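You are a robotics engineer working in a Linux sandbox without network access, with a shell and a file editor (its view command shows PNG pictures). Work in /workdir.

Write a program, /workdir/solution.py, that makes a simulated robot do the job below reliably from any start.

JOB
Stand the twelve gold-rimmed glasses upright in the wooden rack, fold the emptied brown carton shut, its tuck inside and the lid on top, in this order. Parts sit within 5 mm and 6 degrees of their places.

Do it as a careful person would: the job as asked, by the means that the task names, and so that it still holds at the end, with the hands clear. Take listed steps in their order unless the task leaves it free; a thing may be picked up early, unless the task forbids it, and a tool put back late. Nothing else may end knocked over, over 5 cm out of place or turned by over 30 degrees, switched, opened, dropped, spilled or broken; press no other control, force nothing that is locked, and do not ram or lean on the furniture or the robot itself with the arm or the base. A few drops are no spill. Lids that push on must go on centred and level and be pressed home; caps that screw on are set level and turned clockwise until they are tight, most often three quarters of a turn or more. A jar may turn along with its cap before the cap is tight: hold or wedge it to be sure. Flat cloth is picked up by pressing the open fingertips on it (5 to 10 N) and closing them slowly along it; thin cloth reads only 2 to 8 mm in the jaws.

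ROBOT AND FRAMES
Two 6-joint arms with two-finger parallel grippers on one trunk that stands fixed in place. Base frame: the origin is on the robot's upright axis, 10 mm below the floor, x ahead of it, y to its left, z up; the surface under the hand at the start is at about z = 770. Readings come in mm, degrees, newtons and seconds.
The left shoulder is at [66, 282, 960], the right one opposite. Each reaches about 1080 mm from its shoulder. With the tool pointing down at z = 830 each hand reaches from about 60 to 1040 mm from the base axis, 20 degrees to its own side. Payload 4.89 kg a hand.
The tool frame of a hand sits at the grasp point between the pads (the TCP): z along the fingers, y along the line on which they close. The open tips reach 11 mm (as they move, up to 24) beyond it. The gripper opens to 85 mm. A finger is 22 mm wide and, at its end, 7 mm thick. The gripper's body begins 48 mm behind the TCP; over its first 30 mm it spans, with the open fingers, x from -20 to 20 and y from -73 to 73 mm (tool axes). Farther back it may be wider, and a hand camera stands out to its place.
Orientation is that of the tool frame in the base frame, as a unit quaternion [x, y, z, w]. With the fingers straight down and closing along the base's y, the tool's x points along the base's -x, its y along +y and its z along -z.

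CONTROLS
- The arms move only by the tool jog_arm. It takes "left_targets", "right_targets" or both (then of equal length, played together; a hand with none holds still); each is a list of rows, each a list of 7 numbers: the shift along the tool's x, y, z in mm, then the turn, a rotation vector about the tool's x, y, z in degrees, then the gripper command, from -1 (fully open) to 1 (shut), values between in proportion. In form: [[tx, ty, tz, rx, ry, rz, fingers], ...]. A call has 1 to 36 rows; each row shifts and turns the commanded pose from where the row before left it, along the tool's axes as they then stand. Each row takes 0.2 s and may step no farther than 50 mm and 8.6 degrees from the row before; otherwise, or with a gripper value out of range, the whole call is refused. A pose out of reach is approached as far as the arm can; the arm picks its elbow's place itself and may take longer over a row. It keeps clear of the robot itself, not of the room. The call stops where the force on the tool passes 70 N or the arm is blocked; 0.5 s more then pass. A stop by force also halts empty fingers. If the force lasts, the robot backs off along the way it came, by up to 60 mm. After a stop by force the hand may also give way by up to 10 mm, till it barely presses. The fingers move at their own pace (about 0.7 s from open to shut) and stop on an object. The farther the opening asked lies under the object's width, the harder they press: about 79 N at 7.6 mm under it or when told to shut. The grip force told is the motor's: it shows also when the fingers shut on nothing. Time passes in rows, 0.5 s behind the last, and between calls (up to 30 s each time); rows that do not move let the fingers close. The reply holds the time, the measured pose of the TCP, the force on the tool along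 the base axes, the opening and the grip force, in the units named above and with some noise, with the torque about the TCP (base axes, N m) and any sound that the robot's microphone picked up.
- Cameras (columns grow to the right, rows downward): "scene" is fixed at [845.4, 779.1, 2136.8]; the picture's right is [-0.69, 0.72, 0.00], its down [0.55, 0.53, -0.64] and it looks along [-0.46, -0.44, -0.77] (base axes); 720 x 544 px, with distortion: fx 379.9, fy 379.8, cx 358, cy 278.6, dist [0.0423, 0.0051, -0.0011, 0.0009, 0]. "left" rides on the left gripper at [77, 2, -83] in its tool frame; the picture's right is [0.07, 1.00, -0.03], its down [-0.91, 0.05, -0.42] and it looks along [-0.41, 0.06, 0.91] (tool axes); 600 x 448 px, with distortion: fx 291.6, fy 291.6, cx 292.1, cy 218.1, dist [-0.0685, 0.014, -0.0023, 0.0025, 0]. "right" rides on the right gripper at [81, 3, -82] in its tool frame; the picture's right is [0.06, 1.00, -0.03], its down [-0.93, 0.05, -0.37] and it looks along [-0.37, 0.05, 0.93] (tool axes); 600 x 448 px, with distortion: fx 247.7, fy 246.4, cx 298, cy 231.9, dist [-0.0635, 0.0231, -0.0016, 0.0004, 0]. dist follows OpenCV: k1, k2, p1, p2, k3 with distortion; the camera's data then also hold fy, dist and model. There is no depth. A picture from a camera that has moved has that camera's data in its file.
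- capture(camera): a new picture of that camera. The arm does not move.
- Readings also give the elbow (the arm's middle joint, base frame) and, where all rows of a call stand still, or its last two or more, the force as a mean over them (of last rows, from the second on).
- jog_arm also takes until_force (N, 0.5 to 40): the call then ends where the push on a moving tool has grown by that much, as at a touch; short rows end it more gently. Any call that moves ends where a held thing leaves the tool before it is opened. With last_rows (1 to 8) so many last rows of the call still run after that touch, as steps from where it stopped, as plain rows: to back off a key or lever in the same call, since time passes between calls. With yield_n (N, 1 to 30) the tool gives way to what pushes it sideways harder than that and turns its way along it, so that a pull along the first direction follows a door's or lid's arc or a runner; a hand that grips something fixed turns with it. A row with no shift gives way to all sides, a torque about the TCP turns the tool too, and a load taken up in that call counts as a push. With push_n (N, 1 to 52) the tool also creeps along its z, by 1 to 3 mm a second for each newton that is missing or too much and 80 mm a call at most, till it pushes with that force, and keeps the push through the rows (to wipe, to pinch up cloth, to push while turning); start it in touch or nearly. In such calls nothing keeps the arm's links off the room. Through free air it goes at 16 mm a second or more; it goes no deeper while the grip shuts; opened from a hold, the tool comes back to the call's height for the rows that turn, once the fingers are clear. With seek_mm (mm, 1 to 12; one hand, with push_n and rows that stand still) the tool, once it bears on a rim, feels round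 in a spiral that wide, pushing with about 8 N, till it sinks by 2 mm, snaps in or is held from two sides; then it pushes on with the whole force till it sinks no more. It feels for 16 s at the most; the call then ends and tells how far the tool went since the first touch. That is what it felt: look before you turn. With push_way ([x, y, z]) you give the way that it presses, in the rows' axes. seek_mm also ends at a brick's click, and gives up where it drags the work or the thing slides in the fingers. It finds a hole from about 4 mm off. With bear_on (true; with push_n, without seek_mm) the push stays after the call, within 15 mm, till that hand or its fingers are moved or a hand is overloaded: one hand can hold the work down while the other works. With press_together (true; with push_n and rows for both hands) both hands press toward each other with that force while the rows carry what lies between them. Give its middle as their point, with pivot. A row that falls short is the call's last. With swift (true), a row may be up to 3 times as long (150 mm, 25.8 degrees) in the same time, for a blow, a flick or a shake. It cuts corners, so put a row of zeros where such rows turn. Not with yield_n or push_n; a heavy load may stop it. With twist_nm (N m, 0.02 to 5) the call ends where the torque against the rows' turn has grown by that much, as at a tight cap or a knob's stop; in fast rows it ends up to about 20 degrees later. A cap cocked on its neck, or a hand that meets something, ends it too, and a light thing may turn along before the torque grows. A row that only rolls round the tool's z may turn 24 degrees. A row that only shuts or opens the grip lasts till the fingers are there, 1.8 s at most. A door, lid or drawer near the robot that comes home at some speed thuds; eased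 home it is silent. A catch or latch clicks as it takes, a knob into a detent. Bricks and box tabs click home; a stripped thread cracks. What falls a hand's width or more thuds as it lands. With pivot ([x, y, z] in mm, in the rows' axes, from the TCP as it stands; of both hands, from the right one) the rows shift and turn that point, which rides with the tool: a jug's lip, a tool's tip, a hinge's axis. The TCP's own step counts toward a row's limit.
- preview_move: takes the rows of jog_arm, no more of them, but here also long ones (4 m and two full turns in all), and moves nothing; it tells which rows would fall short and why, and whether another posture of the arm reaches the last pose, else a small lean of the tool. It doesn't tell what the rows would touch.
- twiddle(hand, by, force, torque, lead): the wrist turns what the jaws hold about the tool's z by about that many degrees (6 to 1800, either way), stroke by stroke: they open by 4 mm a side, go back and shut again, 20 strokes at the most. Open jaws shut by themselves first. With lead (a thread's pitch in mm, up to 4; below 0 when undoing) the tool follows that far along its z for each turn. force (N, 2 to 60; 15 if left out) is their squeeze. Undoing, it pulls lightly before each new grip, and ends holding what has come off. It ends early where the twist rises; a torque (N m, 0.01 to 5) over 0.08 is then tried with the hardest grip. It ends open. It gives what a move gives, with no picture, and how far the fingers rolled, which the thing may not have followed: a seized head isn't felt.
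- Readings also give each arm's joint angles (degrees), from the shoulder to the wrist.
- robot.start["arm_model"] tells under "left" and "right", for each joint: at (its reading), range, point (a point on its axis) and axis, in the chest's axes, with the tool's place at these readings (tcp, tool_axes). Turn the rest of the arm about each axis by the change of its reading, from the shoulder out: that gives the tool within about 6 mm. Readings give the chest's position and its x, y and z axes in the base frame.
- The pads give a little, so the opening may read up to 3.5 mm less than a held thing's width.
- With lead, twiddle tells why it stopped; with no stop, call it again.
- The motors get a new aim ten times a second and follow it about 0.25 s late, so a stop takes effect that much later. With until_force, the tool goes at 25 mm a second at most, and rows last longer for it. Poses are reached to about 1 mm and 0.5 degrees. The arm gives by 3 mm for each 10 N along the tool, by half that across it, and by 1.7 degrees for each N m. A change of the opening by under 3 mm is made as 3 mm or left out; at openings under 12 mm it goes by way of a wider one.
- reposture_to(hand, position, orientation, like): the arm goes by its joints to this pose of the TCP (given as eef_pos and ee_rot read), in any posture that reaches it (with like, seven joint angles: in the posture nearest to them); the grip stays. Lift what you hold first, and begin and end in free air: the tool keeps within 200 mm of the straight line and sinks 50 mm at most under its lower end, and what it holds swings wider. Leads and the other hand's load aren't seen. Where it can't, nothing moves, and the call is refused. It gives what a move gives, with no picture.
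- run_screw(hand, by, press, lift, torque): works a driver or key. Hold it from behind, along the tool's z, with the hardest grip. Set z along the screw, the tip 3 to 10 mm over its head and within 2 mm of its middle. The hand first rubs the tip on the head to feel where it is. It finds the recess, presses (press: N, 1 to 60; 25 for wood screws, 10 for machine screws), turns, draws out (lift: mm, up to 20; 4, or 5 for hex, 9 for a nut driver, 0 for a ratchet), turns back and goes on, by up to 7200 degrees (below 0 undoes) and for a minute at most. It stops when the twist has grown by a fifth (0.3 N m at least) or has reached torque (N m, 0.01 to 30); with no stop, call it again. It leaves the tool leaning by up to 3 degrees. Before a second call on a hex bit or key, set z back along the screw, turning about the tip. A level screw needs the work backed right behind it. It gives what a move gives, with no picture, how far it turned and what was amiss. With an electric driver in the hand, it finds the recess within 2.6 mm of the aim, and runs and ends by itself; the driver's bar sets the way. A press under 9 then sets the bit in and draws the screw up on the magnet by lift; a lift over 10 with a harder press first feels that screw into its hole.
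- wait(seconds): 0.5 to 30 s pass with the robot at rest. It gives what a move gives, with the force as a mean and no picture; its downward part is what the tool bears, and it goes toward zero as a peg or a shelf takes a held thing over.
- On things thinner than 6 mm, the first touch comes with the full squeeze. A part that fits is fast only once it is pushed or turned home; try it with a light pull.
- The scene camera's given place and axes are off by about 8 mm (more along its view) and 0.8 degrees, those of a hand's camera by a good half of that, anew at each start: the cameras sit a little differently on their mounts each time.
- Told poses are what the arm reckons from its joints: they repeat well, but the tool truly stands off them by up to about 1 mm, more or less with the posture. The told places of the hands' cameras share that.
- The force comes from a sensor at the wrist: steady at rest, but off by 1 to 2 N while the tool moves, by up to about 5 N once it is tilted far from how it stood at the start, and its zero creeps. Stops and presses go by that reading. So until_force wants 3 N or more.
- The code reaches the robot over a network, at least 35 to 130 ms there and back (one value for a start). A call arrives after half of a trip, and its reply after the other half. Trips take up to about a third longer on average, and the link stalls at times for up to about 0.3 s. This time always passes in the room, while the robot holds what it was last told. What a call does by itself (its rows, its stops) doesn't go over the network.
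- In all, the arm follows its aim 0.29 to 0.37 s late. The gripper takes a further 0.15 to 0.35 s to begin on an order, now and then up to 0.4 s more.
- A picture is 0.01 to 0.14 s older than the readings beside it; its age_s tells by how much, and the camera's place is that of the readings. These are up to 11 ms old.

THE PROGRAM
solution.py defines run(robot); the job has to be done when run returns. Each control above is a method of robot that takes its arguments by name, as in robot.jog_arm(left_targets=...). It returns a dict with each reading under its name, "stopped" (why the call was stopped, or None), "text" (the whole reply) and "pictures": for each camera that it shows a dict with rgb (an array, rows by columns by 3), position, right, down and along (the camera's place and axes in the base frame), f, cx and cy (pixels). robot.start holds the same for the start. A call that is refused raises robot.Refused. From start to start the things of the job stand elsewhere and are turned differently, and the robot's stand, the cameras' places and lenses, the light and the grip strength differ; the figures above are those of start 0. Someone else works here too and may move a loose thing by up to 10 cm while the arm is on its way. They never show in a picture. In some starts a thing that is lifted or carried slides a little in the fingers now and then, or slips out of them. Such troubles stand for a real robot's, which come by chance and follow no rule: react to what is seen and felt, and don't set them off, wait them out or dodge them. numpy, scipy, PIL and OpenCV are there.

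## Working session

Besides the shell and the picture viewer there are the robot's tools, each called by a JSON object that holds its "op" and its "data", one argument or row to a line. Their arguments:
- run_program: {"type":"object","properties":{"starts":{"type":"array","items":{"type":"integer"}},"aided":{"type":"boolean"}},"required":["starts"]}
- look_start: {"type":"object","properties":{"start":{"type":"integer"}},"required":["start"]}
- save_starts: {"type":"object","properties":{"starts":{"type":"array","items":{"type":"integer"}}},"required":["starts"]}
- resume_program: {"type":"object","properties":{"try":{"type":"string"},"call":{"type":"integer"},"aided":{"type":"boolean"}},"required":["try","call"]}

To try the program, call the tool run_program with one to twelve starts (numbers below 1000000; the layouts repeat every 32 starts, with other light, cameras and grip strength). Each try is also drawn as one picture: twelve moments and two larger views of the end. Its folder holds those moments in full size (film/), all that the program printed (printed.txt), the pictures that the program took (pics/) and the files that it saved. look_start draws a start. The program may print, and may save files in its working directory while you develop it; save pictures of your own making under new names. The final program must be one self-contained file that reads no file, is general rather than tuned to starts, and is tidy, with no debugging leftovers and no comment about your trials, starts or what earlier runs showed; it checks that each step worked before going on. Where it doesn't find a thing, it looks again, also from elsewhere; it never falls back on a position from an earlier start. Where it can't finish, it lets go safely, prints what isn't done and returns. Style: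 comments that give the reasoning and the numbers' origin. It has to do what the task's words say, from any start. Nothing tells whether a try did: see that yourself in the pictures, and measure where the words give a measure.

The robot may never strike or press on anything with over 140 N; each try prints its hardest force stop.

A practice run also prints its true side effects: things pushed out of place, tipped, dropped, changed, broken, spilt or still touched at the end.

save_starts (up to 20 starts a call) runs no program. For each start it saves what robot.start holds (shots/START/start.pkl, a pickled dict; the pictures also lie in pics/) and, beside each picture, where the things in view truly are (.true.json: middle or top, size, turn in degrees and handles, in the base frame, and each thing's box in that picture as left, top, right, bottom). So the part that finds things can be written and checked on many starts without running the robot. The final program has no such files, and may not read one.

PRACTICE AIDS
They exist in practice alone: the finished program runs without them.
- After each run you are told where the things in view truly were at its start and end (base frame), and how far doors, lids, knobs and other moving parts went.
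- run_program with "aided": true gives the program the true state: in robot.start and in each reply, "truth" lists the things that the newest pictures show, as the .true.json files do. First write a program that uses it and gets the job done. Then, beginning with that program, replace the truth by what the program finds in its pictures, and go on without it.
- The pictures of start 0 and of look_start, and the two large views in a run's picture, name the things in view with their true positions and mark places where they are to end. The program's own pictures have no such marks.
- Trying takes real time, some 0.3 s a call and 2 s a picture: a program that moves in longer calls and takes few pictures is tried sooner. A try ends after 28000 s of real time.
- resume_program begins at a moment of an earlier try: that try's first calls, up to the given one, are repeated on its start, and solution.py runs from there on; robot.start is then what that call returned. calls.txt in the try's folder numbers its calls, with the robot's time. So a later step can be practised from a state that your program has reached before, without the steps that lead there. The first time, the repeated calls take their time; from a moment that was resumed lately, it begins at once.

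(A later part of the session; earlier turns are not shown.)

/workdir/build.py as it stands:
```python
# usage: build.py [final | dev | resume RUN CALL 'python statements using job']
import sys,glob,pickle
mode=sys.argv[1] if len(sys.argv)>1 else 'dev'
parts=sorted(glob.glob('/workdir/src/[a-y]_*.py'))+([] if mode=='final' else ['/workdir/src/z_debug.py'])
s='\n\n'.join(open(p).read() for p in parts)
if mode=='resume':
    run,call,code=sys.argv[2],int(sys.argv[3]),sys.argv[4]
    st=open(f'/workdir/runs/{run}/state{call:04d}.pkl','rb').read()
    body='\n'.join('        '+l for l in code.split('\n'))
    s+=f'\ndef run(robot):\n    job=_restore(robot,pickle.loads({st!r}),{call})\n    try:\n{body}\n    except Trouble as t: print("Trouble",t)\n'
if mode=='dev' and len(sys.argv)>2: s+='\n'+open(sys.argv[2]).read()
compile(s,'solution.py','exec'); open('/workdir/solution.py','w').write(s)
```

```bash
cd /workdir && cat src/e_scene.py src/f_glasses.py
```

```text
# ------------------------------------------------------------------- keeping track of the things


class Scene:
    """Where rack and carton stand."""

    def __init__(self, link):
        self.left, self.right = link.left, link.right
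        self.rack = self.carton = self.size = self.table = None

    def survey(self):
        """Finds rack and carton, their size and the table's height, and sets the cameras right."""
        for _ in range(3):
            views = self.discover()
            # Twists far apart tell a mount's error from a thing's place; the leans give the height.
            for hand, target, poses in (
                    (self.left, (self.rack.place + self.carton.place) / 2, ((0, -5), (90, 15), (-70, 5), (-150, 30))),
                    (self.right, self.rack.place, ((-90, 15), (0, -10), (70, 5), (150, 30)))):
                views += [hand.aim(target + 35 * Z, 290, rz(twist) @ ry(lean) @ DOWN).look() for twist, lean in poses]
                hand.park().go()
            sightings = []
            for view, thing in itertools.product(views, (self.rack, self.carton)):
                if view.sees(thing.edges()[0]).mean() > 0.5:
                    sizes = thing.size * np.linspace(0.96, 1.04, 5)
                    found = search(view, type(thing), thing.place, 200, [thing.yaw], sizes)
                    if refine(view, found, free_size=True) > 0.5 and apart(found.place, thing.place) < 30:
                        sightings.append((view, thing, match(view, found, 1.5)))
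            mounts = self.left.mount, self.right.mount
            if all(sum(view.mount is mount for view, _, _ in sightings) >= 4 for mount in mounts):
                error = adjust(sightings, self.rack, self.carton, mounts)
                if error < 0.4 and all(agreement(view, thing) > 0.4 for view, thing, _ in sightings):
                    self.size, self.table = self.rack.size, self.rack.place[2]
                    return
            for mount in mounts:  # The views disagree, as when a thing was moved meanwhile.
                mount[:] = 0
        raise Trouble("the views of rack and carton do not agree")

    def discover(self):
        """Looks over the table from 46 cm until both things are found; returns the views."""
        views, found = [], {}
        for hand, spot in ((self.left, (730, 100)), (self.right, (700, -100)), (self.left, (620, 280)),
                           (self.right, (600, -280)), (self.left, (830, 150)), (self.right, (830, 0))):
            other = self.right if hand is self.left else self.left
            other.park().go()
            middle = np.array([*spot, TABLE], float)
            views.append(hand.aim(middle, 460, DOWN).look())
            for kind in {Rack, Carton} - set(found):
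                thing = search(views[-1], kind, middle, 400, np.arange(-50, 51, 2), np.arange(0.88, 1.13, 0.03))
                if refine(views[-1], thing, free_size=True) > 0.55 and views[-1].sees(thing.edges()[0]).mean() > 0.7:
                    found[kind] = thing
            if len(found) == 2 and len(views) >= 2:
                self.rack, self.carton = found[Rack], found[Carton]
                self.right.park().go()
                return views
        raise Trouble("rack and carton were not both found")

    @staticmethod
    def sight(view, thing, swing):
        """A thing as it now shows within 15 cm and swing degrees of where it was, or None."""
        found = search(view, type(thing), thing.place, 300, thing.yaw + np.arange(-swing, swing + 1, 2), [thing.size])
        return found if refine(view, found) > 0.4 and view.sees(found.edges()[0]).mean() > 0.4 else None

    @staticmethod
    def moved(a, b):
        return np.linalg.norm(a.corners() - b.corners(), axis=1).max()

    def locate(self, hand, thing, tool=None):
        """Finds a thing again from well above it, if need be from further places; returns the view."""
        tool = hand.tool if tool is None else tool
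        hand.rise(thing.place[2] + 170)
        for x, y, distance in ((0, 0, 320), (-60, 0, 400), (0, 90, 400), (0, -90, 400), (80, 0, 400)):
            view = hand.aim(thing.place + [x, y, 20], distance, tool).look()
            found = self.sight(view, thing, 44)
            if found:
                thing.place, thing.yaw = found.place, found.yaw
                return view
        raise Trouble(f"the {thing.name} was not found again")

    def approach(self, hand, thing, pose):
        """Goes to a pose that depends on a thing, and follows if that was moved; returns the view from there."""
        for _ in range(4):
            view = hand.to(*pose()).look()
            found = self.sight(view, thing, 10)
            if found and self.moved(found, thing) < 6:
                thing.place, thing.yaw = found.place, found.yaw
                return view
            before = copy.deepcopy(thing)
            self.locate(hand, thing)
            if self.moved(before, thing) < 3:  # It was only hidden from close by.
                return hand.to(*pose()).look()
        raise Trouble(f"the {thing.name} does not stay put")
# --------------------------------------------------------------------------------- the glasses


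class Load:
    """What a hand holds: a point and an axis of it in the tool's axes, and the opening that frees it.

    For a glass these are the rim's middle and the way from foot to rim.
    """

    def __init__(self, hand, point, axis, free):
        place, tool = hand.measured()
        self.point, self.axis, self.free = (point - place) @ tool, axis @ tool, free


class Glasses:
    """Moves glasses between carton, rack and table."""

    def __init__(self, scene):
        self.scene, self.left, self.right = scene, scene.left, scene.right
        self.rack, self.carton, self.size = scene.rack, scene.carton, scene.size
        self.height = GLASS_HEIGHT * self.size
        self.upright, self.upturned, self.racked = [], [], set()

    def seated(self, seat):
        """Where the rim of a glass is that stands in a pocket."""
        return self.rack.at(pocket(seat) + (GLASS_HEIGHT - POCKET_DEPTH) * Z)

    def sort(self):
        """Tells upright glasses from upturned ones: only theirs is a rim level with the dividers."""
        views = [self.scene.locate(self.left, self.carton, rz(self.carton.yaw + twist) @ ry(8) @ DOWN)
                 for twist in (30, -30)]
        for seat in sorted(SEATS, key=lambda seat: -seat[0]):
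            plain = np.mean([find_rim(view, self.carton.at(cell(seat)), self.size, 3)[2] for view in views])
            (self.upright if plain > PLAIN else self.upturned).append(seat)
        self.upturned.sort()

    def shares(self):
        """The free pockets for the left hand (those nearest to it) and for the right, farthest first."""
        def farthest(hand, seats):
            return sorted(seats, key=lambda seat: hand.spare(self.seated(seat)))

        free = farthest(self.left, set(SEATS) - self.racked)
        split = len(free) - len(self.upright)
        return free[split:], farthest(self.right, free[:split])

    def release(self, hand):
        hand.grip(hand.load.free)
        hand.load = None

    def take_from_inside(self, hand, rim):
        """Lifts a standing glass clear of its neighbours by spreading the fingers 30 mm inside it."""
        hand.to(rim + 29 * Z).arrive().to(rim + 28 * Z)
        if hand.feel(-34 * Z, step=5):
            raise Slipped("the fingers did not get into a glass")
        spread = GLASS_RIM * self.size - 28  # The fingers' backs meet the wall 4 mm short of this.
        if hand.grip(spread) > spread - 1:
            raise Slipped("the fingers found no glass")
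        hand.load = Load(hand, rim, Z, 0)
        hand.by((self.height + 22) * Z, step=12)

    def check_hold(self, hand, view):
        """Takes from a view how a glass sits in the fingers, where that is plainly not as thought."""
        load = hand.load
        rim, axis, plain = find_rim(view, hand.place + hand.tool @ load.point, self.size, 10,
                                    hand.tool @ load.axis, held=True)
        seen = Load(hand, rim, axis, load.free)
        off = seen.point - load.point
        if plain > PLAIN and max(np.linalg.norm(off), np.linalg.norm(off - self.height * (seen.axis - load.axis))) > 5:
            hand.load = seen

    def stand_in_rack(self, hand, seat, tool):
        """Lowers the held glass into a pocket; tool is an orientation in which it hangs upright."""
        view = self.scene.approach(hand, self.rack, lambda: (
            self.seated(seat) + (self.height + 16) * Z - tool @ hand.load.point, tool))
        self.check_hold(hand, view)
        tool = turn(np.degrees(np.cross(tool @ hand.load.axis, Z))) @ tool
        home = self.seated(seat) - tool @ hand.load.point
        hand.to(at_height(home, hand.place[2]), tool).to(home + 17 * Z, step=20).arrive()
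        # A foot has 3 mm of play in its pocket, so tries 4 mm apart can't pass it by.
        for shift in np.vstack([np.zeros(3), 4 * around(6), 8 * around(12)]):
            hand.to(at_height(hand.place, home[2] + 16)).to(home + 16 * Z + shift, tool)
            if not hand.feel(-26 * Z):
                raise Slipped("no glass met the pocket's floor")
            if hand.place[2] < home[2] + 4.5:
                break
        else:
            raise Trouble("a glass did not go into its pocket")
        self.release(hand)
        view = hand.by(45 * Z, step=15).by(40 * Z).look()
        if not self.stands(view, seat):
            raise Trouble("a glass does not stand in its pocket")
        self.racked.add(seat)

    def stands(self, view, seat):
        rim, _, plain = find_rim(view, self.seated(seat), self.size, 8)
        return plain > PLAIN and apart(rim, self.seated(seat)) < 7

    def rack_upright(self, seat):
        hand, tool = self.left, rz(self.carton.yaw) @ DOWN
        hand.rise(self.scene.table + 140 * self.size)
        view = self.scene.approach(hand, self.carton, lambda: (self.carton.at(cell(seat)) + 70 * Z, tool, 3))
        rim, _, plain = find_rim(view, self.carton.at(cell(seat)), self.size, 12)
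        if plain < PLAIN:
            raise Slipped("a glass is not in its cell")
        self.take_from_inside(hand, rim)
        self.stand_in_rack(hand, self.shares()[0][0], tool)
        self.upright.remove(seat)

    def make_room(self, seat):
        """Shifts an upturned glass to where the fingers fit round it; returns its top there, in the carton's axes.

        In its cell only the corners are free, and only for the fingertips' own corners. That weak
        hold takes it to the middle of a double cell, or else out onto the open front wall.
        """
        hand, carton, width = self.left, self.carton, GLASS_FOOT * self.size

        def over(local, height):
            tool = leaning(carton.yaw - 44, 45)
            return carton.at(local) + height * Z - tool @ [-11, 0, tip(width)], tool

        start = cell(seat)
        hand.rise(self.scene.table + 140 * self.size).to(*over(start, 60), width + 4)
        self.scene.approach(hand, carton, lambda: over(start, 35))
        depth = 11 * self.size + 4
        hand.to(*over(start, 3)).by(-8 * Z, step=4).fingers(width + 0.3).to(*over(start, -depth), step=3.1)
        # A small wiggle lets the fingers slide off the dividers' edges.
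        for shift in (X, -2 * X, X + Y, -2 * Y, Y):
            hand.by(1.5 * rz(carton.yaw - 44) @ shift)
        if abs(hand.grip(width - 6) / self.size - 38) > 1.4:  # The pads give by 1 mm.
            raise Slipped("the fingertips missed an upturned glass")
        hand.load = Load(hand, carton.at(start) - self.height * Z, -Z, width + 5)
        if seat[0] < 2 and (1 - seat[0], seat[1]) not in self.upturned + self.upright:
            end, lift = cell((0.5, seat[1])), 3
        else:
            end, lift = np.array([-120, -CELL_WIDTH / 2, CARTON_TOP]), self.height + 11
        hand.to(hand.measured()[0] + lift * Z, step=12).pause().by(carton.at(end) - carton.at(start), step=12).pause()
        hand.by((1 - lift) * Z, step=12)
        self.release(hand)
        hand.by(15 * Z)
        return end

    def take_by_foot(self, top):
        """Lifts a free upturned glass with the left hand, by the upper 22 mm."""
        hand, heading, width = self.left, self.carton.yaw - 85, GLASS_FOOT * self.size
        tool = leaning(heading, 30)
        place = top - tool @ [-11, 0, tip(width)] - 5 * rz(heading) @ X
        hand.to(place + 10 * Z, tool, width + 14).to(place - 22 * Z, step=10)
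        if hand.grip(width - 5) < width - 3:
            raise Slipped("the fingers missed an upturned glass")
        hand.load = Load(hand, top - self.height * Z, -Z, width + 14)
        hand.by((self.height + 20) * Z, step=15)

    def hand_over(self):
        """Passes a glass, lying nearly level, from the left hand at its foot to the right at its rim.

        Both hands lean 65 degrees, so their wrists stay well above the table. The right one meets the
        glass 20 degrees off its axis.
        """
        left, right = self.left, self.right
        meeting = np.array([440, -12, self.scene.table + 128])
        for lean, above in ((-30, 0), (-65, 0)):
            tool = leaning(90, lean)
            left.to(meeting + above * Z - tool @ left.load.point, tool)
        left.arrive()
        rim, axis = left.place + left.tool @ left.load.point, left.tool @ left.load.axis
        tool = leaning(90, 65)
        view = right.to(rim - 60 * tool[:, 2], tool, 60).look()
        seen, seen_axis, plain = find_rim(view, rim, self.size, 14, axis, held=True)
        if plain > PLAIN and np.linalg.norm(np.cross(seen - rim, unit(rim - view.frame()[0]))) > 4:
            rim, axis = seen, seen_axis
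        width = GLASS_RIM * self.size
        right.to(rim - 45 * tool[:, 2], tool).to(rim - 5 * tool[:, 2], step=15)
        if right.grip(width - 8) < width - 6:
            raise Slipped("the right hand missed the glass")
        right.load = Load(right, rim, axis, width + 8)
        right.load.point[1] = right.load.axis[1] = 0  # The jaws centre it.
        self.release(left)
        left.by(-50 * left.tool[:, 2]).to(*left.rest).go()
        right.to(meeting + [0, -20, 50], rz(-90) @ ry(-20) @ DOWN)

    def rack_upturned(self, seat):
        self.take_by_foot(self.carton.at(self.make_room(seat)))
        self.hand_over()
        # Turned 45 degrees to the rack, the fingers open between the neighbouring glasses.
        self.stand_in_rack(self.right, self.shares()[1][0], rz(self.rack.yaw + 45) @ ry(-20) @ DOWN)
        self.upturned.remove(seat)
        self.right.park().go()
```

```bash
cd /workdir && cat src/g_carton.py src/h_job.py src/z_debug.py; cat ed.py tl.sh dv.py hp.py
```

```text
# ---------------------------------------------------------------------------------- the carton

FRONT_CREASE, BACK_CREASE = np.array([-CARTON_HALF[0], 0, 2]), np.array([CARTON_HALF[0], 0, 2])
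RAISED = 35  # The front is let go at this angle, where its spring is too weak to tip the carton.
LID_HOLD = 75  # The v at which the left hand holds the lid: far left, to leave room for the rack.


def ray(angle):
    """A direction square to the creases, in the carton's axes: 0 is toward the robot, 90 up."""
    return ry(angle) @ -X


class Folder:
    """Pulls and folds the carton."""

    def __init__(self, scene):
        self.scene, self.left, self.right = scene, scene.left, scene.right
        self.carton, self.size = scene.carton, scene.size

    def touching(self, tool, local, outward):
        """The pose in which the shut fingertips touch a point of a face; tool is in the carton's axes."""
        middle = tip(0) * tool[:, 2]
        foremost = np.min((FINGERTIPS @ tool.T - middle) @ outward)
        yaw = rz(self.carton.yaw)
        return self.carton.at(local) - yaw @ (middle + foremost * outward), yaw @ tool

    def pinching(self, angle):
        """The pose that holds the tuck's left tab square to wall and flap, these raised by an angle."""
        crease = self.carton.at(FRONT_CREASE + (FRONT_WALL + FLAP) * ray(angle) + 1.5 * CELL_WIDTH * Y)
        tool = rz(self.carton.yaw) @ ry(angle) @ rz(-90) @ DOWN
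        return crease - (tip(0) + 7) * tool[:, 2], tool

    def pull(self, shift):
        """Pinches the tuck, which also bends it square, and pulls the carton by shift(); keeps hold."""
        hand, carton = self.left, self.carton
        hand.rise(self.scene.table + 170)
        self.scene.approach(hand, carton, lambda: (carton.at([-130, 50, 190]), self.pinching(0)[1], 40))
        place, tool = self.pinching(0)
        hand.to(place + 30 * Z, tool).arrive().to(place + 25 * Z, tool).to(place, step=12)
        hand.grip(0)
        carton.place = carton.place + shift()
        hand.to(*self.pinching(3), step=10).pause(2).go()

    def press(self, hand, height, part):
        """Bears on a part that should then lie at a height; under 15 N the fingers give by some 2 mm."""
        hand.bear_down(15)
        if abs(hand.lowest() + 2 - self.carton.at(height * Z)[2]) > 5:
            raise Trouble(f"the {part} does not lie flat")

    def pin(self, hand, tool, viewpoint, v):
        """Holds the carton down where two dividers cross; empty, it tips sooner than its creases bend."""
        found = self.scene.sight(hand.to(*self.touching(tool, viewpoint, Z), 0).look(), self.carton, 10)
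        if not found or self.scene.moved(found, self.carton) > 15:
            raise Trouble("the carton did not stay in place")
        self.carton.place, self.carton.yaw = found.place, found.yaw
        hand.to(*self.touching(tool, [26, v, CARTON_TOP + 30], Z)).by(-27 * self.size * Z, step=15)
        self.press(hand, CARTON_TOP, "carton")

    def propping(self, angle, clear=2):
        """The right fingertips under the front, raised by an angle; they flatten with it.

        They begin 19 mm from the flap's end and slide to 13 mm past its crease, so the wall rises first.
        """
        along = np.interp(angle, (RAISED, 75, 90, 180), (34, 10, 10, 29))
        lean = np.interp(angle, (RAISED, 75), (48, 30))
        outward = ray(angle - 90)
        local = FRONT_CREASE + FRONT_WALL * ray(min(angle, 90)) + along * ray(angle) + clear * outward - 25 * Y
        return self.touching(oriented(30, -lean, -15), local, outward)

    def raise_front(self):
        """Lifts the front by the pinched tuck until the right hand can prop it from below."""
        left, right = self.left, self.right
        self.pin(right, oriented(35, 0, 0), [10, -60, 180], -CELL_WIDTH)
        for angle in np.linspace(4, RAISED, 9):
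            left.to(*self.pinching(angle))
        left.go()
        place, tool = self.propping(RAISED, 10)
        before = place + 55 * rz(self.carton.yaw) @ ray(RAISED)
        clear = self.carton.at(130 * Z)[2] + 25
        right.rise(clear).to(at_height(before, clear), tool).arrive().to(before, tool)
        right.to(place, tool, step=15).to(*self.propping(RAISED), step=5).go()
        left.fingers(14).by(-35 * left.tool[:, 2], step=12).go()

    def fold_flap(self):
        right = self.right
        self.pin(self.left, rz(-90) @ DOWN, [0, 50, 180], 0)
        for angle in np.linspace(RAISED, 180, 36):
            right.to(*self.propping(angle))
        self.press(right, FLAP_TOP, "flap")

    def fold_lid(self):
        left, carton = self.left, self.carton

        def behind(wall, lid):
            local = BACK_CREASE + BACK_WALL * ray(90 + wall) + 97 * ray(wall + lid) + LID_HOLD * Y
            return self.touching(rx(-25) @ rz(-90) @ DOWN, local, ray(wall + lid + 90))

        clear = carton.at(200 * Z)[2] + 30
        place, tool = behind(49, 75)
        left.rise(clear).arrive().to(at_height(place, clear), tool).to(place, step=25)
        for lid in np.linspace(75, 0, 14):
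            left.to(*behind(49, lid))
        for wall in np.linspace(49, 2, 16):
            left.to(*behind(wall, 0))
        self.press(left, LID_TOP, "lid")
        view = self.right.by(40 * Z, step=10).aim(carton.at([0, -20, LID_TOP]), 290, rz(carton.yaw) @ oriented(25, 0, 0)).look()
        shut = ShutCarton(carton.place, carton.yaw, carton.size)
        found = self.scene.sight(view, shut, 6)
        if not found or agreement(view, found, shut.normals[:, 0] > 0.5, reach=5) < 0.5:
            raise Trouble("the flap did not stay under the lid")
        carton.place, carton.yaw = found.place, found.yaw
# ------------------------------------------------------------------------------------- the job

MIDDLE = [(1, 1), (1, 2)]  # The wall between these pockets is the rack's only handle.


class Job:
    def __init__(self, link):
        self.left, self.right = link.left, link.right
        self.scene = Scene(link)
        self.glasses = self.folder = None

    def find(self):
        self.scene.survey()
        self.glasses, self.folder = Glasses(self.scene), Folder(self.scene)
        self.glasses.sort()

    def nearer(self, enough):
        """The shortest shift toward the robot, along the carton's side, that is enough."""
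        for distance in range(0, 330, 10):
            shift = distance * rz(self.scene.carton.yaw) @ -X
            if enough(shift):
                break
        return shift

    def beside_rack(self):
        """The shift sideways that leaves 20 mm between the carton's track and the rack."""
        carton = self.scene.carton
        room = -(carton.local(self.scene.rack.corners())[:, 1].max() + CARTON_HALF[1]) * carton.size
        return np.clip(20 - room, -40, 40) * rz(carton.yaw) @ Y

    def bring_in_reach(self):
        scene, glasses = self.scene, self.glasses
        above = (glasses.height + 16) * Z

        def rack_shift():
            return self.nearer(lambda shift: all(
                hand.spare(glasses.seated(seat) + above + shift) > 0
                for hand, seats in zip((self.left, self.right), glasses.shares()) for seat in seats))

        def carton_shift():
            return self.nearer(lambda shift: all(
                self.left.spare(scene.carton.at(cell(seat)) + above + shift) > 0 for seat in glasses.upright))

        if carton_shift().any():
            self.folder.pull(lambda: carton_shift() + self.beside_rack())
            self.left.to(*self.folder.pinching(0)).fingers(30).by(60 * Z)
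            scene.locate(self.left, scene.carton, DOWN)
        if rack_shift().any() and not glasses.racked & set(MIDDLE):
            self.left.park().go()
            self.take_rack()
            shift = rack_shift()
            self.right.by(4 * Z, step=2).by(shift, step=10).feel(-10 * Z)
            glasses.release(self.right)
            scene.rack.place = scene.rack.place + shift
            scene.locate(self.right, scene.rack)
            self.right.park().go()

    def unpack(self):
        glasses = self.glasses
        self.bring_in_reach()
        while glasses.upright or glasses.upturned:
            if glasses.upright:
                glasses.rack_upright(glasses.upright[0])
            else:
                glasses.rack_upturned(glasses.upturned[0])

    def take_rack(self):
        hand, rack = self.right, self.scene.rack
        hand.rise(rack.place[2] + 150)
        self.scene.approach(hand, rack, lambda: (rack.at(140 * Z), rz(rack.yaw) @ DOWN, 44 * rack.size))
        hand.to(rack.at(RACK_TOP * Z) + (tip(44) + 70) * Z, rz(rack.yaw) @ DOWN)
        hand.feel(-65 * Z, step=10) or hand.feel(-22 * Z, step=2)
        if abs(hand.place[2] - tip(44) - rack.at((RACK_TOP - POCKET_DEPTH) * Z)[2]) > 4:
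            raise Trouble("the fingers did not get into the rack's pockets")
        if abs(hand.by(2 * Z).grip(0) - 23.6 * rack.size) > 4:
            raise Trouble("the fingers missed the rack")
        hand.load = Load(hand, rack.place, Z, 44 * rack.size)

    def rack_on_lid(self):
        """Where the rack is to stand: 10 mm beside the left hand's fingers, which are 20 mm wide."""
        carton = self.scene.carton
        return carton.at([-20, LID_HOLD - RACK_HALF[0] - 20 / carton.size, LID_TOP])

    def fold(self):
        scene, carton = self.scene, self.scene.carton
        back = self.back

        def enough(shift):
            shift = shift + self.beside_rack()
            top = self.rack_on_lid() + shift + rz(carton.yaw) @ [31, 0, 150] * carton.size
            place, tool = self.folder.pinching(RAISED)
            return (carton.place[0] + shift[0] < back and self.right.spare(top) > 0
                    and self.left.spare(place + shift, tool) > 30)

        self.folder.pull(lambda: self.nearer(enough) + self.beside_rack())
        self.folder.raise_front()
        self.folder.fold_flap()
        self.folder.fold_lid()

    def weigh_down(self):
        scene, glasses, hand = self.scene, self.glasses, self.right
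        rack, carton = scene.rack, scene.carton
        goal = Rack(self.rack_on_lid(), carton.yaw + 90, scene.size)
        scene.locate(hand, rack, rz(rack.yaw) @ DOWN)
        x = rack.corners()[:, 0].min() - 45
        y = min(rack.place[1] - 30, goal.corners()[:, 1].min() - 70)
        spots = [np.array([x, y - 70 * k, scene.table + glasses.height]) for k in range(2)]
        for seat, spot in zip(MIDDLE, spots):
            view = scene.approach(hand, rack, lambda: (glasses.seated(seat) + 75 * Z, rz(rack.yaw) @ DOWN, 3))
            rim, _, plain = find_rim(view, glasses.seated(seat), scene.size, 5)
            glasses.take_from_inside(hand, rim)
            glasses.racked.remove(seat)
            hand.to(at_height(spot, hand.place[2]), step=25).to(spot + 2 * Z, step=20).feel(-16 * Z)
            glasses.release(hand)
            hand.by(85 * Z, step=20)
        self.take_rack()
        grip = hand.place[2] - rack.place[2]
        hand.by(12 * Z, step=3).rise(goal.place[2] + grip + 22, step=8)
        hand.by(80 * rz(carton.yaw) @ -X, step=10)
        hand.to(hand.place, rz(goal.yaw) @ DOWN, swing=4)
        beside = carton.local(hand.place) * [1, 0, 1] + carton.local(goal.place) * Y
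        hand.to(carton.at(beside), step=10).to(at_height(goal.place, hand.place[2]), step=10).arrive()
        hand.to(goal.place + (grip + 10) * Z, step=4)
        if not hand.feel(-20 * Z, force=12, step=2) or abs(hand.place[2] - grip - goal.place[2]) > 4:
            raise Trouble("the rack did not come to rest on the lid")
        glasses.release(hand)
        rack.place, rack.yaw = goal.place, goal.yaw
        tool = hand.tool
        clear = rack.place[2] + 2 * glasses.height + 25
        for seat, spot in zip(MIDDLE, spots):
            hand.rise(clear, step=15).to(at_height(spot, clear), tool, 3)
            view = hand.to(spot + 70 * Z).look()
            rim, _, plain = find_rim(view, spot, scene.size, 5)
            glasses.take_from_inside(hand, rim if plain > PLAIN else spot)
            hand.rise(clear, step=20)
            glasses.stand_in_rack(hand, seat, tool)
        self.left.by(rz(carton.yaw) @ [0, 10, 20], step=4).by(rz(carton.yaw) @ [0, 70, 40]).park().go()
        view = scene.locate(hand, rack)
        print(sum(glasses.stands(view, seat) for seat in SEATS))
        hand.to(*hand.rest).go()


def run(robot):
    job = Job(Link(robot))
    try:
        job.find()
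        job.back = job.scene.rack.place[0] - 40
        job.unpack()
        job.fold()
        job.weigh_down()
        print("Done.")
    except Trouble as trouble:
        print("Not done:", trouble)
# ---- development only
import pickle, sys, traceback, time as _time
np.set_printoptions(precision=1, suppress=True, linewidth=250)
_LOG = open('log.txt', 'w')
def log(*a): print(*a, file=_LOG, flush=True)
_N = {'call': 0, 'pic': 0, 'truth': {}, 'job': None}
def _where():
    return '<'.join(f'{f.name}' for f in traceback.extract_stack()[::-1] if f.name[0] not in '_<' and f.filename == _where.__code__.co_filename and f.name not in ('run', 'go'))[:60]
_call0 = Link.call
def _call(self, control, **kw):
    r = _call0(self, control, **kw); _N['call'] += 1
    h = kw.get('camera') or ('left' if 'left_targets' in kw else 'right')
    if control == 'capture':
        _N['pic'] += 1; hand = getattr(self, h, None); sc = _N['job'].scene
        pic = dict(r['pictures'][h]); pic['rgb'] = cv2.imencode('.png', pic['rgb'])[1]
        pickle.dump({'pic': pic, 'truth': r.get('truth', []), 'last': {k: v for k, v in r.items() if k not in ('pictures', 'truth')}, 'mount': hand and hand.mount.copy(),
                     'things': [t and (t.place.copy(), t.yaw, t.size) for t in (sc.rack, sc.carton)]}, open(f"cap{_N['pic']:03d}_{h}.pkl", 'wb'))
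        log(f"c{_N['call']} CAP {_N['pic']} {h} {_where()}", ' '.join((f"{t['name'].split()[-2][0]}{t['name'].split()[-1]}={t['now']}" if 'now' in t else f"C{t['centre']}{t['yaw']}/{t['tilt']}".replace('.0','').replace(' ','')) for t in r.get('truth', []) if t['name'].startswith('brown')))
    elif control == 'jog_arm':
        hand = getattr(self, h)
        log(f"c{_N['call']}  {h[0]} t{r['t']:.0f} {_where()}", hand.read('eef_pos'), 'e', hand.read('eef_pos') - hand.place, 'F', hand.read('force'), 'gap', r[h + '_finger_gap'], (r['stopped'] or '')[:90], r.pop('heard', ''), 'REACH' if 'out of reach' in r['text'] else '')
    return r
Link.call = _call
def _show(x):
    if isinstance(x, Thing): return f'{x.name}{x.place} {x.yaw:.1f} {x.size:.3f}'
    if isinstance(x, Hand): return x.side
    if isinstance(x, (float, np.floating)): return f'{x:.2f}'
    if isinstance(x, (tuple, list)) and len(x) < 13: return '(' + ' '.join(map(_show, x)) + ')'
    return str(x) if isinstance(x, (np.ndarray, int, bool, np.bool_, type(None))) and np.size(x) < 13 else '.'
def _spy(f, name, out):
    def _w(*a, **k):
        r = f(*a, **k); log('    ' + name, out(r, *a, **k)); return r
    return _w
refine = _spy(refine, 'fit', lambda r, v, t, **k: f'{_show(t)} q{r:.2f} seen{v.sees(t.edges()[0]).mean():.2f}')
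adjust = _spy(adjust, 'adjust', lambda r, s, a, b, m: f'{r:.2f} n{len(s)} {_show(a)} {_show(b)} {m} {[round(agreement(v, t), 2) for v, t, _ in s]}'.replace('np.float64', ''))
find_rim = _spy(find_rim, 'rim', lambda r, v, c, s, sp, axis=Z, **k: f'{_where()[:24]} at {c} off {r[0] - c} tilt {np.degrees(r[1] - axis)} q{r[2]:.2f}')
Hand.lowest = _spy(Hand.lowest, 'lowest', lambda r, h: f"{(r - _N['job'].scene.table) / _N['job'].scene.size:.1f}")
_init0 = Job.__init__
def _init(self, link): _N['job'] = self; _init0(self, link)
Job.__init__ = _init
def _plain(o): return {k: v for k, v in vars(o).items() if not isinstance(v, (Hand, Link, Scene, Thing, Glasses, Folder, Load))}
def _state():
    j = _N['job']; s = j.scene
    return {n: _plain(o) for n, o in dict(job=j, scene=s, left=j.left, right=j.right, rack=s.rack, carton=s.carton, glasses=j.glasses, folder=j.folder).items()}
def _mark(cls, name):
    f = getattr(cls, name)
    def _w(self, *a, **k):
        log(f"== {name} {_show(a)} after call {_N['call']}")
        pickle.dump(_state(), open(f"state{_N['call']:04d}.pkl", 'wb'))
        try: return f(self, *a, **k)
        except Trouble as t: log('!! TROUBLE', name, repr(t)); raise
    setattr(cls, name, _w)
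for _c, _ns in ((Job, 'unpack fold weigh_down take_rack'), (Glasses, 'rack_upright rack_upturned'), (Folder, 'raise_front fold_flap fold_lid')):
    for _n in _ns.split(): _mark(_c, _n)
def watch():
    g0 = Hand.go
    def go(s, **k):
        had = bool(s.rows); r = g0(s, **k)
        if had and watch.on: s.link.call("capture", camera="right"); s.link.call("capture", camera="left")
        return r
    Hand.go = go; watch.on = True
def _restore(robot, state, call):
    start = dict(robot.start); start['pictures'] = {h: robot.capture(camera=h)['pictures'][h] for h in ('left', 'right')}
    start['arm_model'] = {'left': {'point': [[60, 420, 0]]}, 'right': {'point': [[60, -420, 0]]}}; start.setdefault('chest position', [0, 0, 960])
    class _R:
        def __getattr__(s, n): return start if n == 'start' else getattr(robot, n)
    j = Job(Link(_R())); s = j.scene; s.rack = Rack(Z, 0, 1); s.carton = Carton(Z, 0, 1); _N['call'] = call + 2
    for n, o in dict(job=j, scene=s, left=j.left, right=j.right, rack=s.rack, carton=s.carton).items(): vars(o).update(state[n])
    j.glasses, j.folder = Glasses(s), Folder(s); vars(j.glasses).update(state['glasses']); vars(j.folder).update(state['folder'])
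    j.left.rows = []; j.right.rows = []; j.left.settle(); j.right.settle()
    return j
def sub(f,*pairs):
    import glob
    p=glob.glob(f'/workdir/src/{f}_*.py')[0]; s=open(p).read()
    for a,b in zip(pairs[::2],pairs[1::2]):
        assert a in s,(f,a[:70]); s=s.replace(a,b)
    open(p,'w').write(s)
# usage: tl.sh run pattern [width]: log from the last match of pattern on
f=runs/$1/log.txt; n=$(grep -n "$2" $f | tail -1 | cut -d: -f1); tail -n +$n $f | sed -E 's/  */ /g; s/\[ /[/g; s/ \]/]/g; s/([a-z_]+<[a-z_]+)<[a-z_<]*/\1/; s/stopped in row/row/; s/\((left|right) hand\): the force on the tool chan.*/touch/; s/ tilt \[-?0. -?0. -?0.\]//' | grep -v "TROUBLE \(unpack\|fold \|weigh\)" | cut -c1-${3:-150}
import glob,pickle,time,sys,json,os
for f in sorted(glob.glob('/workdir/src/[a-c]_*.py')): exec(open(f).read())
np.set_printoptions(precision=2,suppress=True,linewidth=200)
def cap(run,n):
    f=glob.glob(f'/workdir/runs/{run}/cap{n:03d}_*.pkl')[0]; d=pickle.load(open(f,'rb')); h=f.split('_')[-1][:-4]; l=d['last']
    if d['pic']['rgb'].ndim<3: d['pic']['rgb']=cv2.imdecode(d['pic']['rgb'],1)
    v=View(d['pic'],d.get('mount',np.zeros(6)),np.array(l[h+'_eef_pos']),Rotation.from_quat(l[h+'_ee_rot']).as_matrix(),l[h+'_finger_gap'])
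    v.h=h; v.truth=d['truth']; v.name=f'{f.split("/")[-2]} {n}'; v.last=l
    v.rack,v.carton=[t and k(*t) for k,t in zip((Rack,Carton),d.get('things',(None,None)))]
    return v
def tags(run): return {int(l.split()[2]):l.split()[4] for l in open(glob.glob(f'/workdir/runs/{run}/log.txt')[0]) if ' CAP ' in l}
def draw(v,pts=(),crop=None,img=None):
    im=cv2.resize(v.picture['rgb'][:,:,::-1] if img is None else img,None,fx=2,fy=2,interpolation=cv2.INTER_CUBIC)
    for P in pts:
        for p in v.project(np.atleast_2d(P)): cv2.circle(im,tuple(np.round((p*2+.5)*4).astype(int)),5,(255,255,0),-1,cv2.LINE_AA,2)
    if crop is not None:
        c=v.project(np.array(crop[0]))*2; im=cv2.getRectSubPix(im,(crop[1]*2,crop[1]*2),tuple(np.clip(c,0,[1199,895])))
    cv2.putText(im,v.name,(5,20),0,.6,(0,255,255),2)
    return im
def gray(a,lo,hi): return cv2.cvtColor(np.uint8(np.clip((a-lo)/(hi-lo),0,1)*255),cv2.COLOR_GRAY2BGR)
def sheet(ims,cols=3,s=.5,out='a'):
    ims=[cv2.resize(i,None,fx=s,fy=s,interpolation=cv2.INTER_AREA) for i in ims]
    H=max(i.shape[0] for i in ims);W=max(i.shape[1] for i in ims); rows=(len(ims)+cols-1)//cols
    M=np.zeros((H*rows,W*cols,3),np.uint8)
    for k,i in enumerate(ims): M[k//cols*H:k//cols*H+i.shape[0],k%cols*W:k%cols*W+i.shape[1]]=i
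    cv2.imwrite(f'/workdir/v/{out}.png',M)
if __name__=='__main__' and sys.argv[0].endswith('dv.py'):
    ims=[]
    for a in sys.argv[3:]:
        if a.isdigit(): ims.append(draw(cap(run,int(a))))
        else: run=a
    sheet(ims,int(sys.argv[2]),float(sys.argv[1])/2)
# hinge pivots of a run's captures, in the carton's axes
from dv import *
for n in sorted(tags(sys.argv[1])):
    if len(sys.argv)>2 and n<int(sys.argv[2]): continue
    v=cap(sys.argv[1],n)
    print(n,v.h[0],' '.join(f"{t['name'].split()[-1]} {t['now']} {np.round(v.carton.local(np.array(t['pivot']))[::2])}" for t in v.truth if t['name'].startswith('brown') and 'now' in t))
```

```bash
cd /workdir && grep -n "CAP" runs/070_start34/log.txt | grep -E "wall|lid" | sed -E 's/ +/ /g' | awk '{ $3="";print }' | cut -c1-190 | tail -32
```

```text
13:c11 CAP  left look<survey<find C[827,174,790]-101/0 clid=60.0 bwall=40.2
15:c13 CAP  left look<survey<find C[827,174,790]-101/0 clid=60.0
17:c15 CAP  left look<survey<find C[827,174,790]-101/0 stuck=40.0 fwall=90.0
48:c27 CAP  left look<locate<sort<find C[827,174,790]-101/0 clid=60.0 bwall=40.2
51:c29 CAP  left look<locate<sort<find C[827,174,790]-101/0 clid=60.0 bwall=40.2
80:c31 CAP  left look<approach<rack_upright<unpack C[827,174,790]-101/0 clid=60.0 bwall=40.2
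100:c45 CAP  left look<approach<rack_upright<unpack C[827,174,790]-101/0 clid=60.0 bwall=40.4
108:c51 CAP  left look<approach<stand_in_rack<rack_upright<unpack C[827,174,790]-101/0 fwall=90.0
116:c57 CAP  left look<stand_in_rack<rack_upright<unpack C[827,174,790]-101/0 fwall=90.0
120:c59 CAP  left look<approach<rack_upright<unpack C[827,174,790]-101/0 clid=60.1 bwall=40.4
128:c65 CAP  left look<approach<stand_in_rack<rack_upright<unpack C[827,174,790]-101/0 fwall=90.0 clid=60.1
136:c71 CAP  left look<stand_in_rack<rack_upright<unpack C[827,174,790]-101/0 fwall=90.0 clid=60.1
140:c73 CAP  left look<approach<rack_upright<unpack C[827,174,790]-101/0 clid=60.1 bwall=40.5
148:c79 CAP  left look<approach<stand_in_rack<rack_upright<unpack C[827,174,790]-101/0 fwall=90.0
156:c85 CAP  left look<stand_in_rack<rack_upright<unpack C[827,174,790]-101/0 fwall=90.0
160:c87 CAP  left look<approach<rack_upright<unpack C[827,174,790]-101/0 fwall=90.0 tflap=87.5
168:c93 CAP  left look<approach<stand_in_rack<rack_upright<unpack C[827,174,790]-101/0 fwall=90.0 tflap=87.6
176:c99 CAP  left look<stand_in_rack<rack_upright<unpack C[827,174,790]-101/0 fwall=90.0 tflap=87.6
180:c101 CAP  left look<approach<rack_upright<unpack C[827,174,790]-101/0 fwall=90.0 tflap=87.6
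188:c107 CAP  left look<approach<stand_in_rack<rack_upright<unpack C[827,174,790]-101/0 fwall=90.0 tflap=87.8
196:c113 CAP  left look<stand_in_rack<rack_upright<unpack C[827,174,790]-101/0 fwall=90.0 tflap=87.8
200:c115 CAP  left look<approach<make_room<rack_upturned<unpack C[827,174,790]-101/0 fwall=90.0 tflap=87.8
213:c126 CAP  right look<approach<stand_in_rack<rack_upturned<unpack C[827,174,790]-101/0 clid=60.3
219:c130 CAP  right look<approach<stand_in_rack<rack_upturned<unpack C[827,174,790]-101/0 clid=60.3
226:c136 CAP  right look<stand_in_rack<rack_upturned<unpack C[827,174,790]-101/0 clid=60.3
231:c139 CAP  left look<approach<make_room<rack_upturned<unpack C[827,174,790]-101/0 fwall=90.0 tflap=88.0
257:c159 CAP  left look<approach<make_room<rack_upturned<unpack C[827,175,790]-101/0 bwall=41.4 clid=60.3
283:c179 CAP  left look<approach<make_room<rack_upturned<unpack C[828,176,790]-101/0 bwall=41.6 clid=60.4
309:c199 CAP  left look<approach<make_room<rack_upturned<unpack C[828,178,790]-101/0 clid=60.5 bwall=41.8
315:c203 CAP  left look<approach<make_room<rack_upturned<unpack C[828,178,790]-101/0 clid=60.5 bwall=41.8
340:c223 CAP  left look<approach<make_room<rack_upturned<unpack C[828,179,790]-101/0 clid=60.5 bwall=42.0
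366:c243 CAP  left look<approach<pull<fold C[828,179,790]-101/0 fwall=90.0 stuck=40.2
```

```bash
cd /workdir && python3 build.py final && cp solution.py fallback0.py && wc solution.py
```

```text
 1092  6300 50856 solution.py
```

{"op": "run_program", "data": {
  "starts": [42]
}}

```text
start 42: the program ran to its end; ended at 234 s after 138 calls; force stops 0; side effects: dozen glass02 is still touched; picture: runs/072_start42/film.png
truly, at the start (base frame, mm): wooden glass rack middle [742.0, 2.0, 768.0], turned -78.0 degrees; gold-rimmed shot glass middle [831.0, 376.0, 794.0], turned -78.0 degrees; gold-rimmed shot glass middle [842.0, 324.0, 794.0], turned -78.0 degrees; gold-rimmed shot glass middle [853.0, 272.0, 794.0], turned -78.0 degrees; gold-rimmed shot glass middle [863.0, 220.0, 794.0], turned -78.0 degrees; gold-rimmed shot glass middle [778.0, 365.0, 794.0], turned -78.0 degrees; gold-rimmed shot glass middle [788.0, 313.0, 794.0], turned -78.0 degrees; gold-rimmed shot glass middle [799.0, 261.0, 794.0], turned -78.0 degrees; gold-rimmed shot glass middle [810.0, 209.0, 794.0], turned -78.0 degrees; gold-rimmed shot glass middle [724.0, 353.0, 794.0], turned -78.0 degrees; gold-rimmed shot glass middle [735.0, 301.0, 794.0], turned -78.0 degrees; gold-rimmed shot glass middle [746.0, 250.0, 794.0], turned -78.0 degrees; gold-rimmed shot glass middle [756.0, 198.0, 794.0], turned -78.0 degrees; brown carton middle [794.0, 287.0, 793.0], turned -78.0 degrees; kitchen scale tare button middle [567.0, 502.0, 778.0], slid to -0.0 (shut 0.0, open 2.0); kitchen scale middle [654.0, 554.0, 768.0], turned -92.0 degrees
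truly, at the end (base frame, mm): wooden glass rack middle [742.0, 2.0, 768.0], turned -78.0 degrees; gold-rimmed shot glass middle [734.0, 32.0, 800.0], turned -78.0 degrees; gold-rimmed shot glass middle [842.0, 324.0, 794.0], turned -78.0 degrees; gold-rimmed shot glass middle [783.0, 108.0, 800.0], turned -78.0 degrees; gold-rimmed shot glass middle [863.0, 220.0, 794.0], turned -78.0 degrees; gold-rimmed shot glass middle [778.0, 365.0, 794.0], turned -78.0 degrees; gold-rimmed shot glass middle [722.0, 96.0, 800.0], turned -78.0 degrees; gold-rimmed shot glass middle [799.0, 261.0, 794.0], turned -78.0 degrees; gold-rimmed shot glass middle [685.0, -43.0, 800.0], turned -79.0 degrees; gold-rimmed shot glass middle [724.0, 353.0, 794.0], turned -78.0 degrees; gold-rimmed shot glass middle [735.0, 302.0, 794.0], turned -78.0 degrees; gold-rimmed shot glass middle [672.0, 18.0, 808.0], turned -79.0 degrees; gold-rimmed shot glass middle [756.0, 198.0, 794.0], turned -78.0 degrees; brown carton middle [794.0, 287.0, 793.0], turned -78.0 degrees; brown carton slotted tuck middle [599.0, 246.0, 771.0], turned to 40.1 degrees (shut 0.0, open 80.0); brown carton top flap middle [618.0, 250.0, 762.0], turned to 87.7 degrees (shut 0.0, open 100.0)
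truly, parts that move: kitchen scale tare button slides from 0 (shut) to 2 (open) mm: -0 at the start, -0 to -0 on the way, -0 at the end; brown carton slotted tuck turns from 0 (shut) to 80 (open) degrees: 40 at the start, 40 to 40.1 on the way, 40.1 at the end; brown carton top flap turns from 0 (shut) to 100 (open) degrees: 87.1 at the start, 87.1 to 87.7 on the way, 87.7 at the end; brown carton front wall turns from 0 (shut) to 90 (open) degrees: 90 at the start, 90 to 90 on the way, 90 at the end; brown carton lid turns from 0 (shut) to 100 (open) degrees: 60 at the start, 60 to 60.1 on the way, 60.1 at the end; brown carton back wall turns from 0 (shut) to 90 (open) degrees: 40.2 at the start, 40.2 to 40.8 on the way, 40.8 at the end
Not done: a glass did not go into its pocket
```

```bash
cd /workdir && bash tl.sh 070_start34 "== fold " 170 | head -40; grep CAP runs/070_start36/log.txt | tail -5 | cut -c1-150
```

```text
== fold () after call 241
c242 l t568 look<approach [703.3 257.8 958.2] e [-0.4 0.5 0.4] F [-0.8 -0.1 0.] gap 39.6 
c243 CAP 59 left look<approach C[828,179,790]-101/0 fwall=90.0 stuck=40.2
 fit carton[828.9 178.7 755.5] -10.9 1.065 q0.97 seen0.86
c244 l t570 arrive<pull [635.1 298.6 818.9] e [0.4 -0.8 0.] F [0.4 -0.2 0.1] gap 39.6 
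c245 l t573 grip<pull [635.3 299.4 791.4] e [0.6 -0. 2.5] F [0.3 0.3 5.3] gap 1.4 
c246 l t577 pull<fold [494.2 302.5 795.8] e [-0.3 0.4 0.4] F [0.6 -0.1 -0.1] gap 1.4 
== raise_front () after call 246
c247 r t580 look<pin [682.1 103.1 970.9] e [-0.6 -0.2 0.4] F [0.1 -1.3 -0.1] gap 0.0 
c248 CAP 60 right look<pin C[686,181,791]-101/0 stuck=1.9 tflap=90.3
 fit carton[685.7 181.6 755.5] -11.3 1.065 q0.99 seen0.98
c249 r t582 bear_down<press [699.9 109.2 852.] e [0.5 0.3 0.4] F [0.1 -0.8 0.2] gap 0.0 
c250 r t584 bear_down<press [700.6 109.4 845.] e [1.2 0.5 -6.6] F [-2. -1.9 14.6] gap 0.0 
 lowest 62.2
c251 l t587 raise_front<fold [532.7 295.9 856.2] e [0.2 0.2 0.3] F [-0.1 1.5 0.1] gap 1.4 
c252 r t590 arrive<raise_front [434.6 193.9 903.7] e [1.3 -0.1 -15.2] F [-0.4 -1.3 -0.2] gap 0.0 
c253 r t592 raise_front<fold [481.2 184.7 818.5] e [-1. 0.5 -0.8] F [-1. -0.8 -2.] gap 0.0 
c254 l t594 raise_front<fold [552.7 291.5 885.] e [0.5 -0.3 0.5] F [-0.8 2.4 0.5] gap 14.0 
== fold_flap () after call 254
c255 l t596 look<pin [696.4 233.2 971.4] e [0.2 -0.6 0.3] F [-0.5 0.5 -0.3] gap 0.0 
c256 CAP 61 left look<pin C[686,181,790]-102/0 stuck=0.5 tflap=87.5
 fit carton[686.8 181.1 755.5] -11.6 1.065 q0.99 seen0.76
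c257 l t598 bear_down<press [714.9 174.8 851.8] e [1. -0.7 -0.4] F [-0.5 -0.4 0.] gap 0.0 
c258 l t600 bear_down<press [715. 174.7 848.5] e [1.1 -0.8 -3.7] F [-3.4 0.4 14.9] gap 0.0 
 lowest 64.7
c259 r t608 bear_down<press [612.2 157.7 855.] e [-0.8 0.4 -0.2] F [-0.7 -1. -0.1] gap 0.0 thud 
c260 r t610 bear_down<press [612.3 157.7 850.] e [-0.7 0.4 -5.2] F [-0.7 -1.9 13.9] gap 0.0 thud 
 lowest 65.2
== fold_lid () after call 260
c261 l t612 arrive<fold_lid [714.2 176.1 987.6] e [0.3 0.6 -10.8] F [-0.5 0. -0.4] gap 0.0 
c262 l t620 bear_down<press [705.9 269.5 875.6] e [14.5 -2.6 15.4] F [-0.2 -0.9 -0.7] gap 0.0 
c263 l t621 bear_down<press [691.9 272.4 859.6] e [0.5 0.3 -0.6] F [-0.4 -0.2 -1.3] gap 0.0 
c264 l t623 bear_down<press [691.8 272.1 824.1] e [0.4 -0. -36.1] F [0. -0.5 -0.5] gap 0.0 
 lowest 39.6
!! TROUBLE fold_lid Trouble('the lid does not lie flat')
c247 CAP 57 right look<approach<stand_in_rack<rack_upturned<unpack C[791,289,799]-84/0 stuck=40.2 tflap=89.0
c253 CAP 58 right look<stand_in_rack<rack_upturned<unpack C[791,289,799]-84/0 stuck=40.2 tflap=89.0
c256 CAP 59 left look<approach<pull<fold C[791,289,799]-84/0 fwall=90.0 stuck=40.2
c261 CAP 60 right look<pin<raise_front<fold C[611,268,799]-84/0 stuck=2.0 tflap=89.9
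c269 CAP 61 left look<pin<fold_flap<fold C[610,267,799]-84/0 stuck=-0.7 tflap=85.7
```

```bash
cd /workdir && python3 dv.py 0.8 3 070_start34 60 61 070_start42 $(grep "CAP.*pin<raise" runs/070_start42/log.txt | awk '{print $3}') 070_start36 60 61 070_start42 $(grep "CAP.*pin<fold_flap" runs/070_start42/log.txt | awk '{print $3}'); bash tl.sh 070_start42 "== fold_flap" 150 | head -20; ls runs/070_start34/film
```

```text
== fold_flap () after call 284
c285 l t637 look<pin [618.7 294.5 969.] e [1.2 -0.5 0.6] F [-0.1 0.1 0.] gap 0.0 
c286 CAP 59 left look<pin C[628,245,793]-77/0 stuck=0.2 tflap=88.2
 fit carton[628.1 245.4 758.6] 12.7 1.032 q0.97 seen0.75
c287 l t639 bear_down<press [654.3 251.2 852.] e [0. -0.1 -1.1] F [-0.1 0.3 0.7] gap 0.0 
c288 l t640 bear_down<press [655.1 251.2 849.4] e [0.8 -0.1 -3.7] F [0.2 0.6 15.1] gap 0.0 
 lowest 64.7
c289 r t648 bear_down<press [572.1 194. 857.1] e [-0.1 -0.5 1.] F [-0.7 -0.6 -2.4] gap 0.0 thud 
c290 r t650 bear_down<press [572.6 193.8 851.] e [0.4 -0.7 -5.1] F [-1.4 -1.4 15.6] gap 0.0 thud 
 lowest 65.2
== fold_lid () after call 290
c291 l t653 arrive<fold_lid [654. 250.7 984.8] e [-0.3 -0.6 -10.2] F [0. 0.2 0.4] gap 0.0 
c292 l t660 bear_down<press [610.8 331.8 876.8] e [15. 3.8 15.9] F [-0.6 -0.6 1.7] gap 0.0 thud 
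c293 l t662 bear_down<press [596.5 328.4 861.1] e [0.7 0.4 0.2] F [-0.3 -0.9 1.8] gap 0.0 
c294 l t664 bear_down<press [596. 328.4 857.8] e [0.2 0.4 -3.1] F [-3. -1.6 16.1] gap 0.0 thud 
 lowest 70.5
c295 r t666 look<fold_lid [638.2 141.2 993.7] e [-0.8 -0.5 -13.9] F [-1.2 0.1 -0.5] gap 0.0 
c296 CAP 60 right look<fold_lid C[630,245,793]-77/0 stuck=0.2 clid=-0.0
 fit shut carton[627.4 245.6 758.6] 12.7 1.032 q0.68 seen0.87
== weigh_down () after call 296
00_0s.png
01_25s.png
02_57s.png
03_83s.png
04_107s.png
05_136s.png
06_186s.png
07_238s.png
08_310s.png
09_389s.png
10_523s.png
11_623s.png
```

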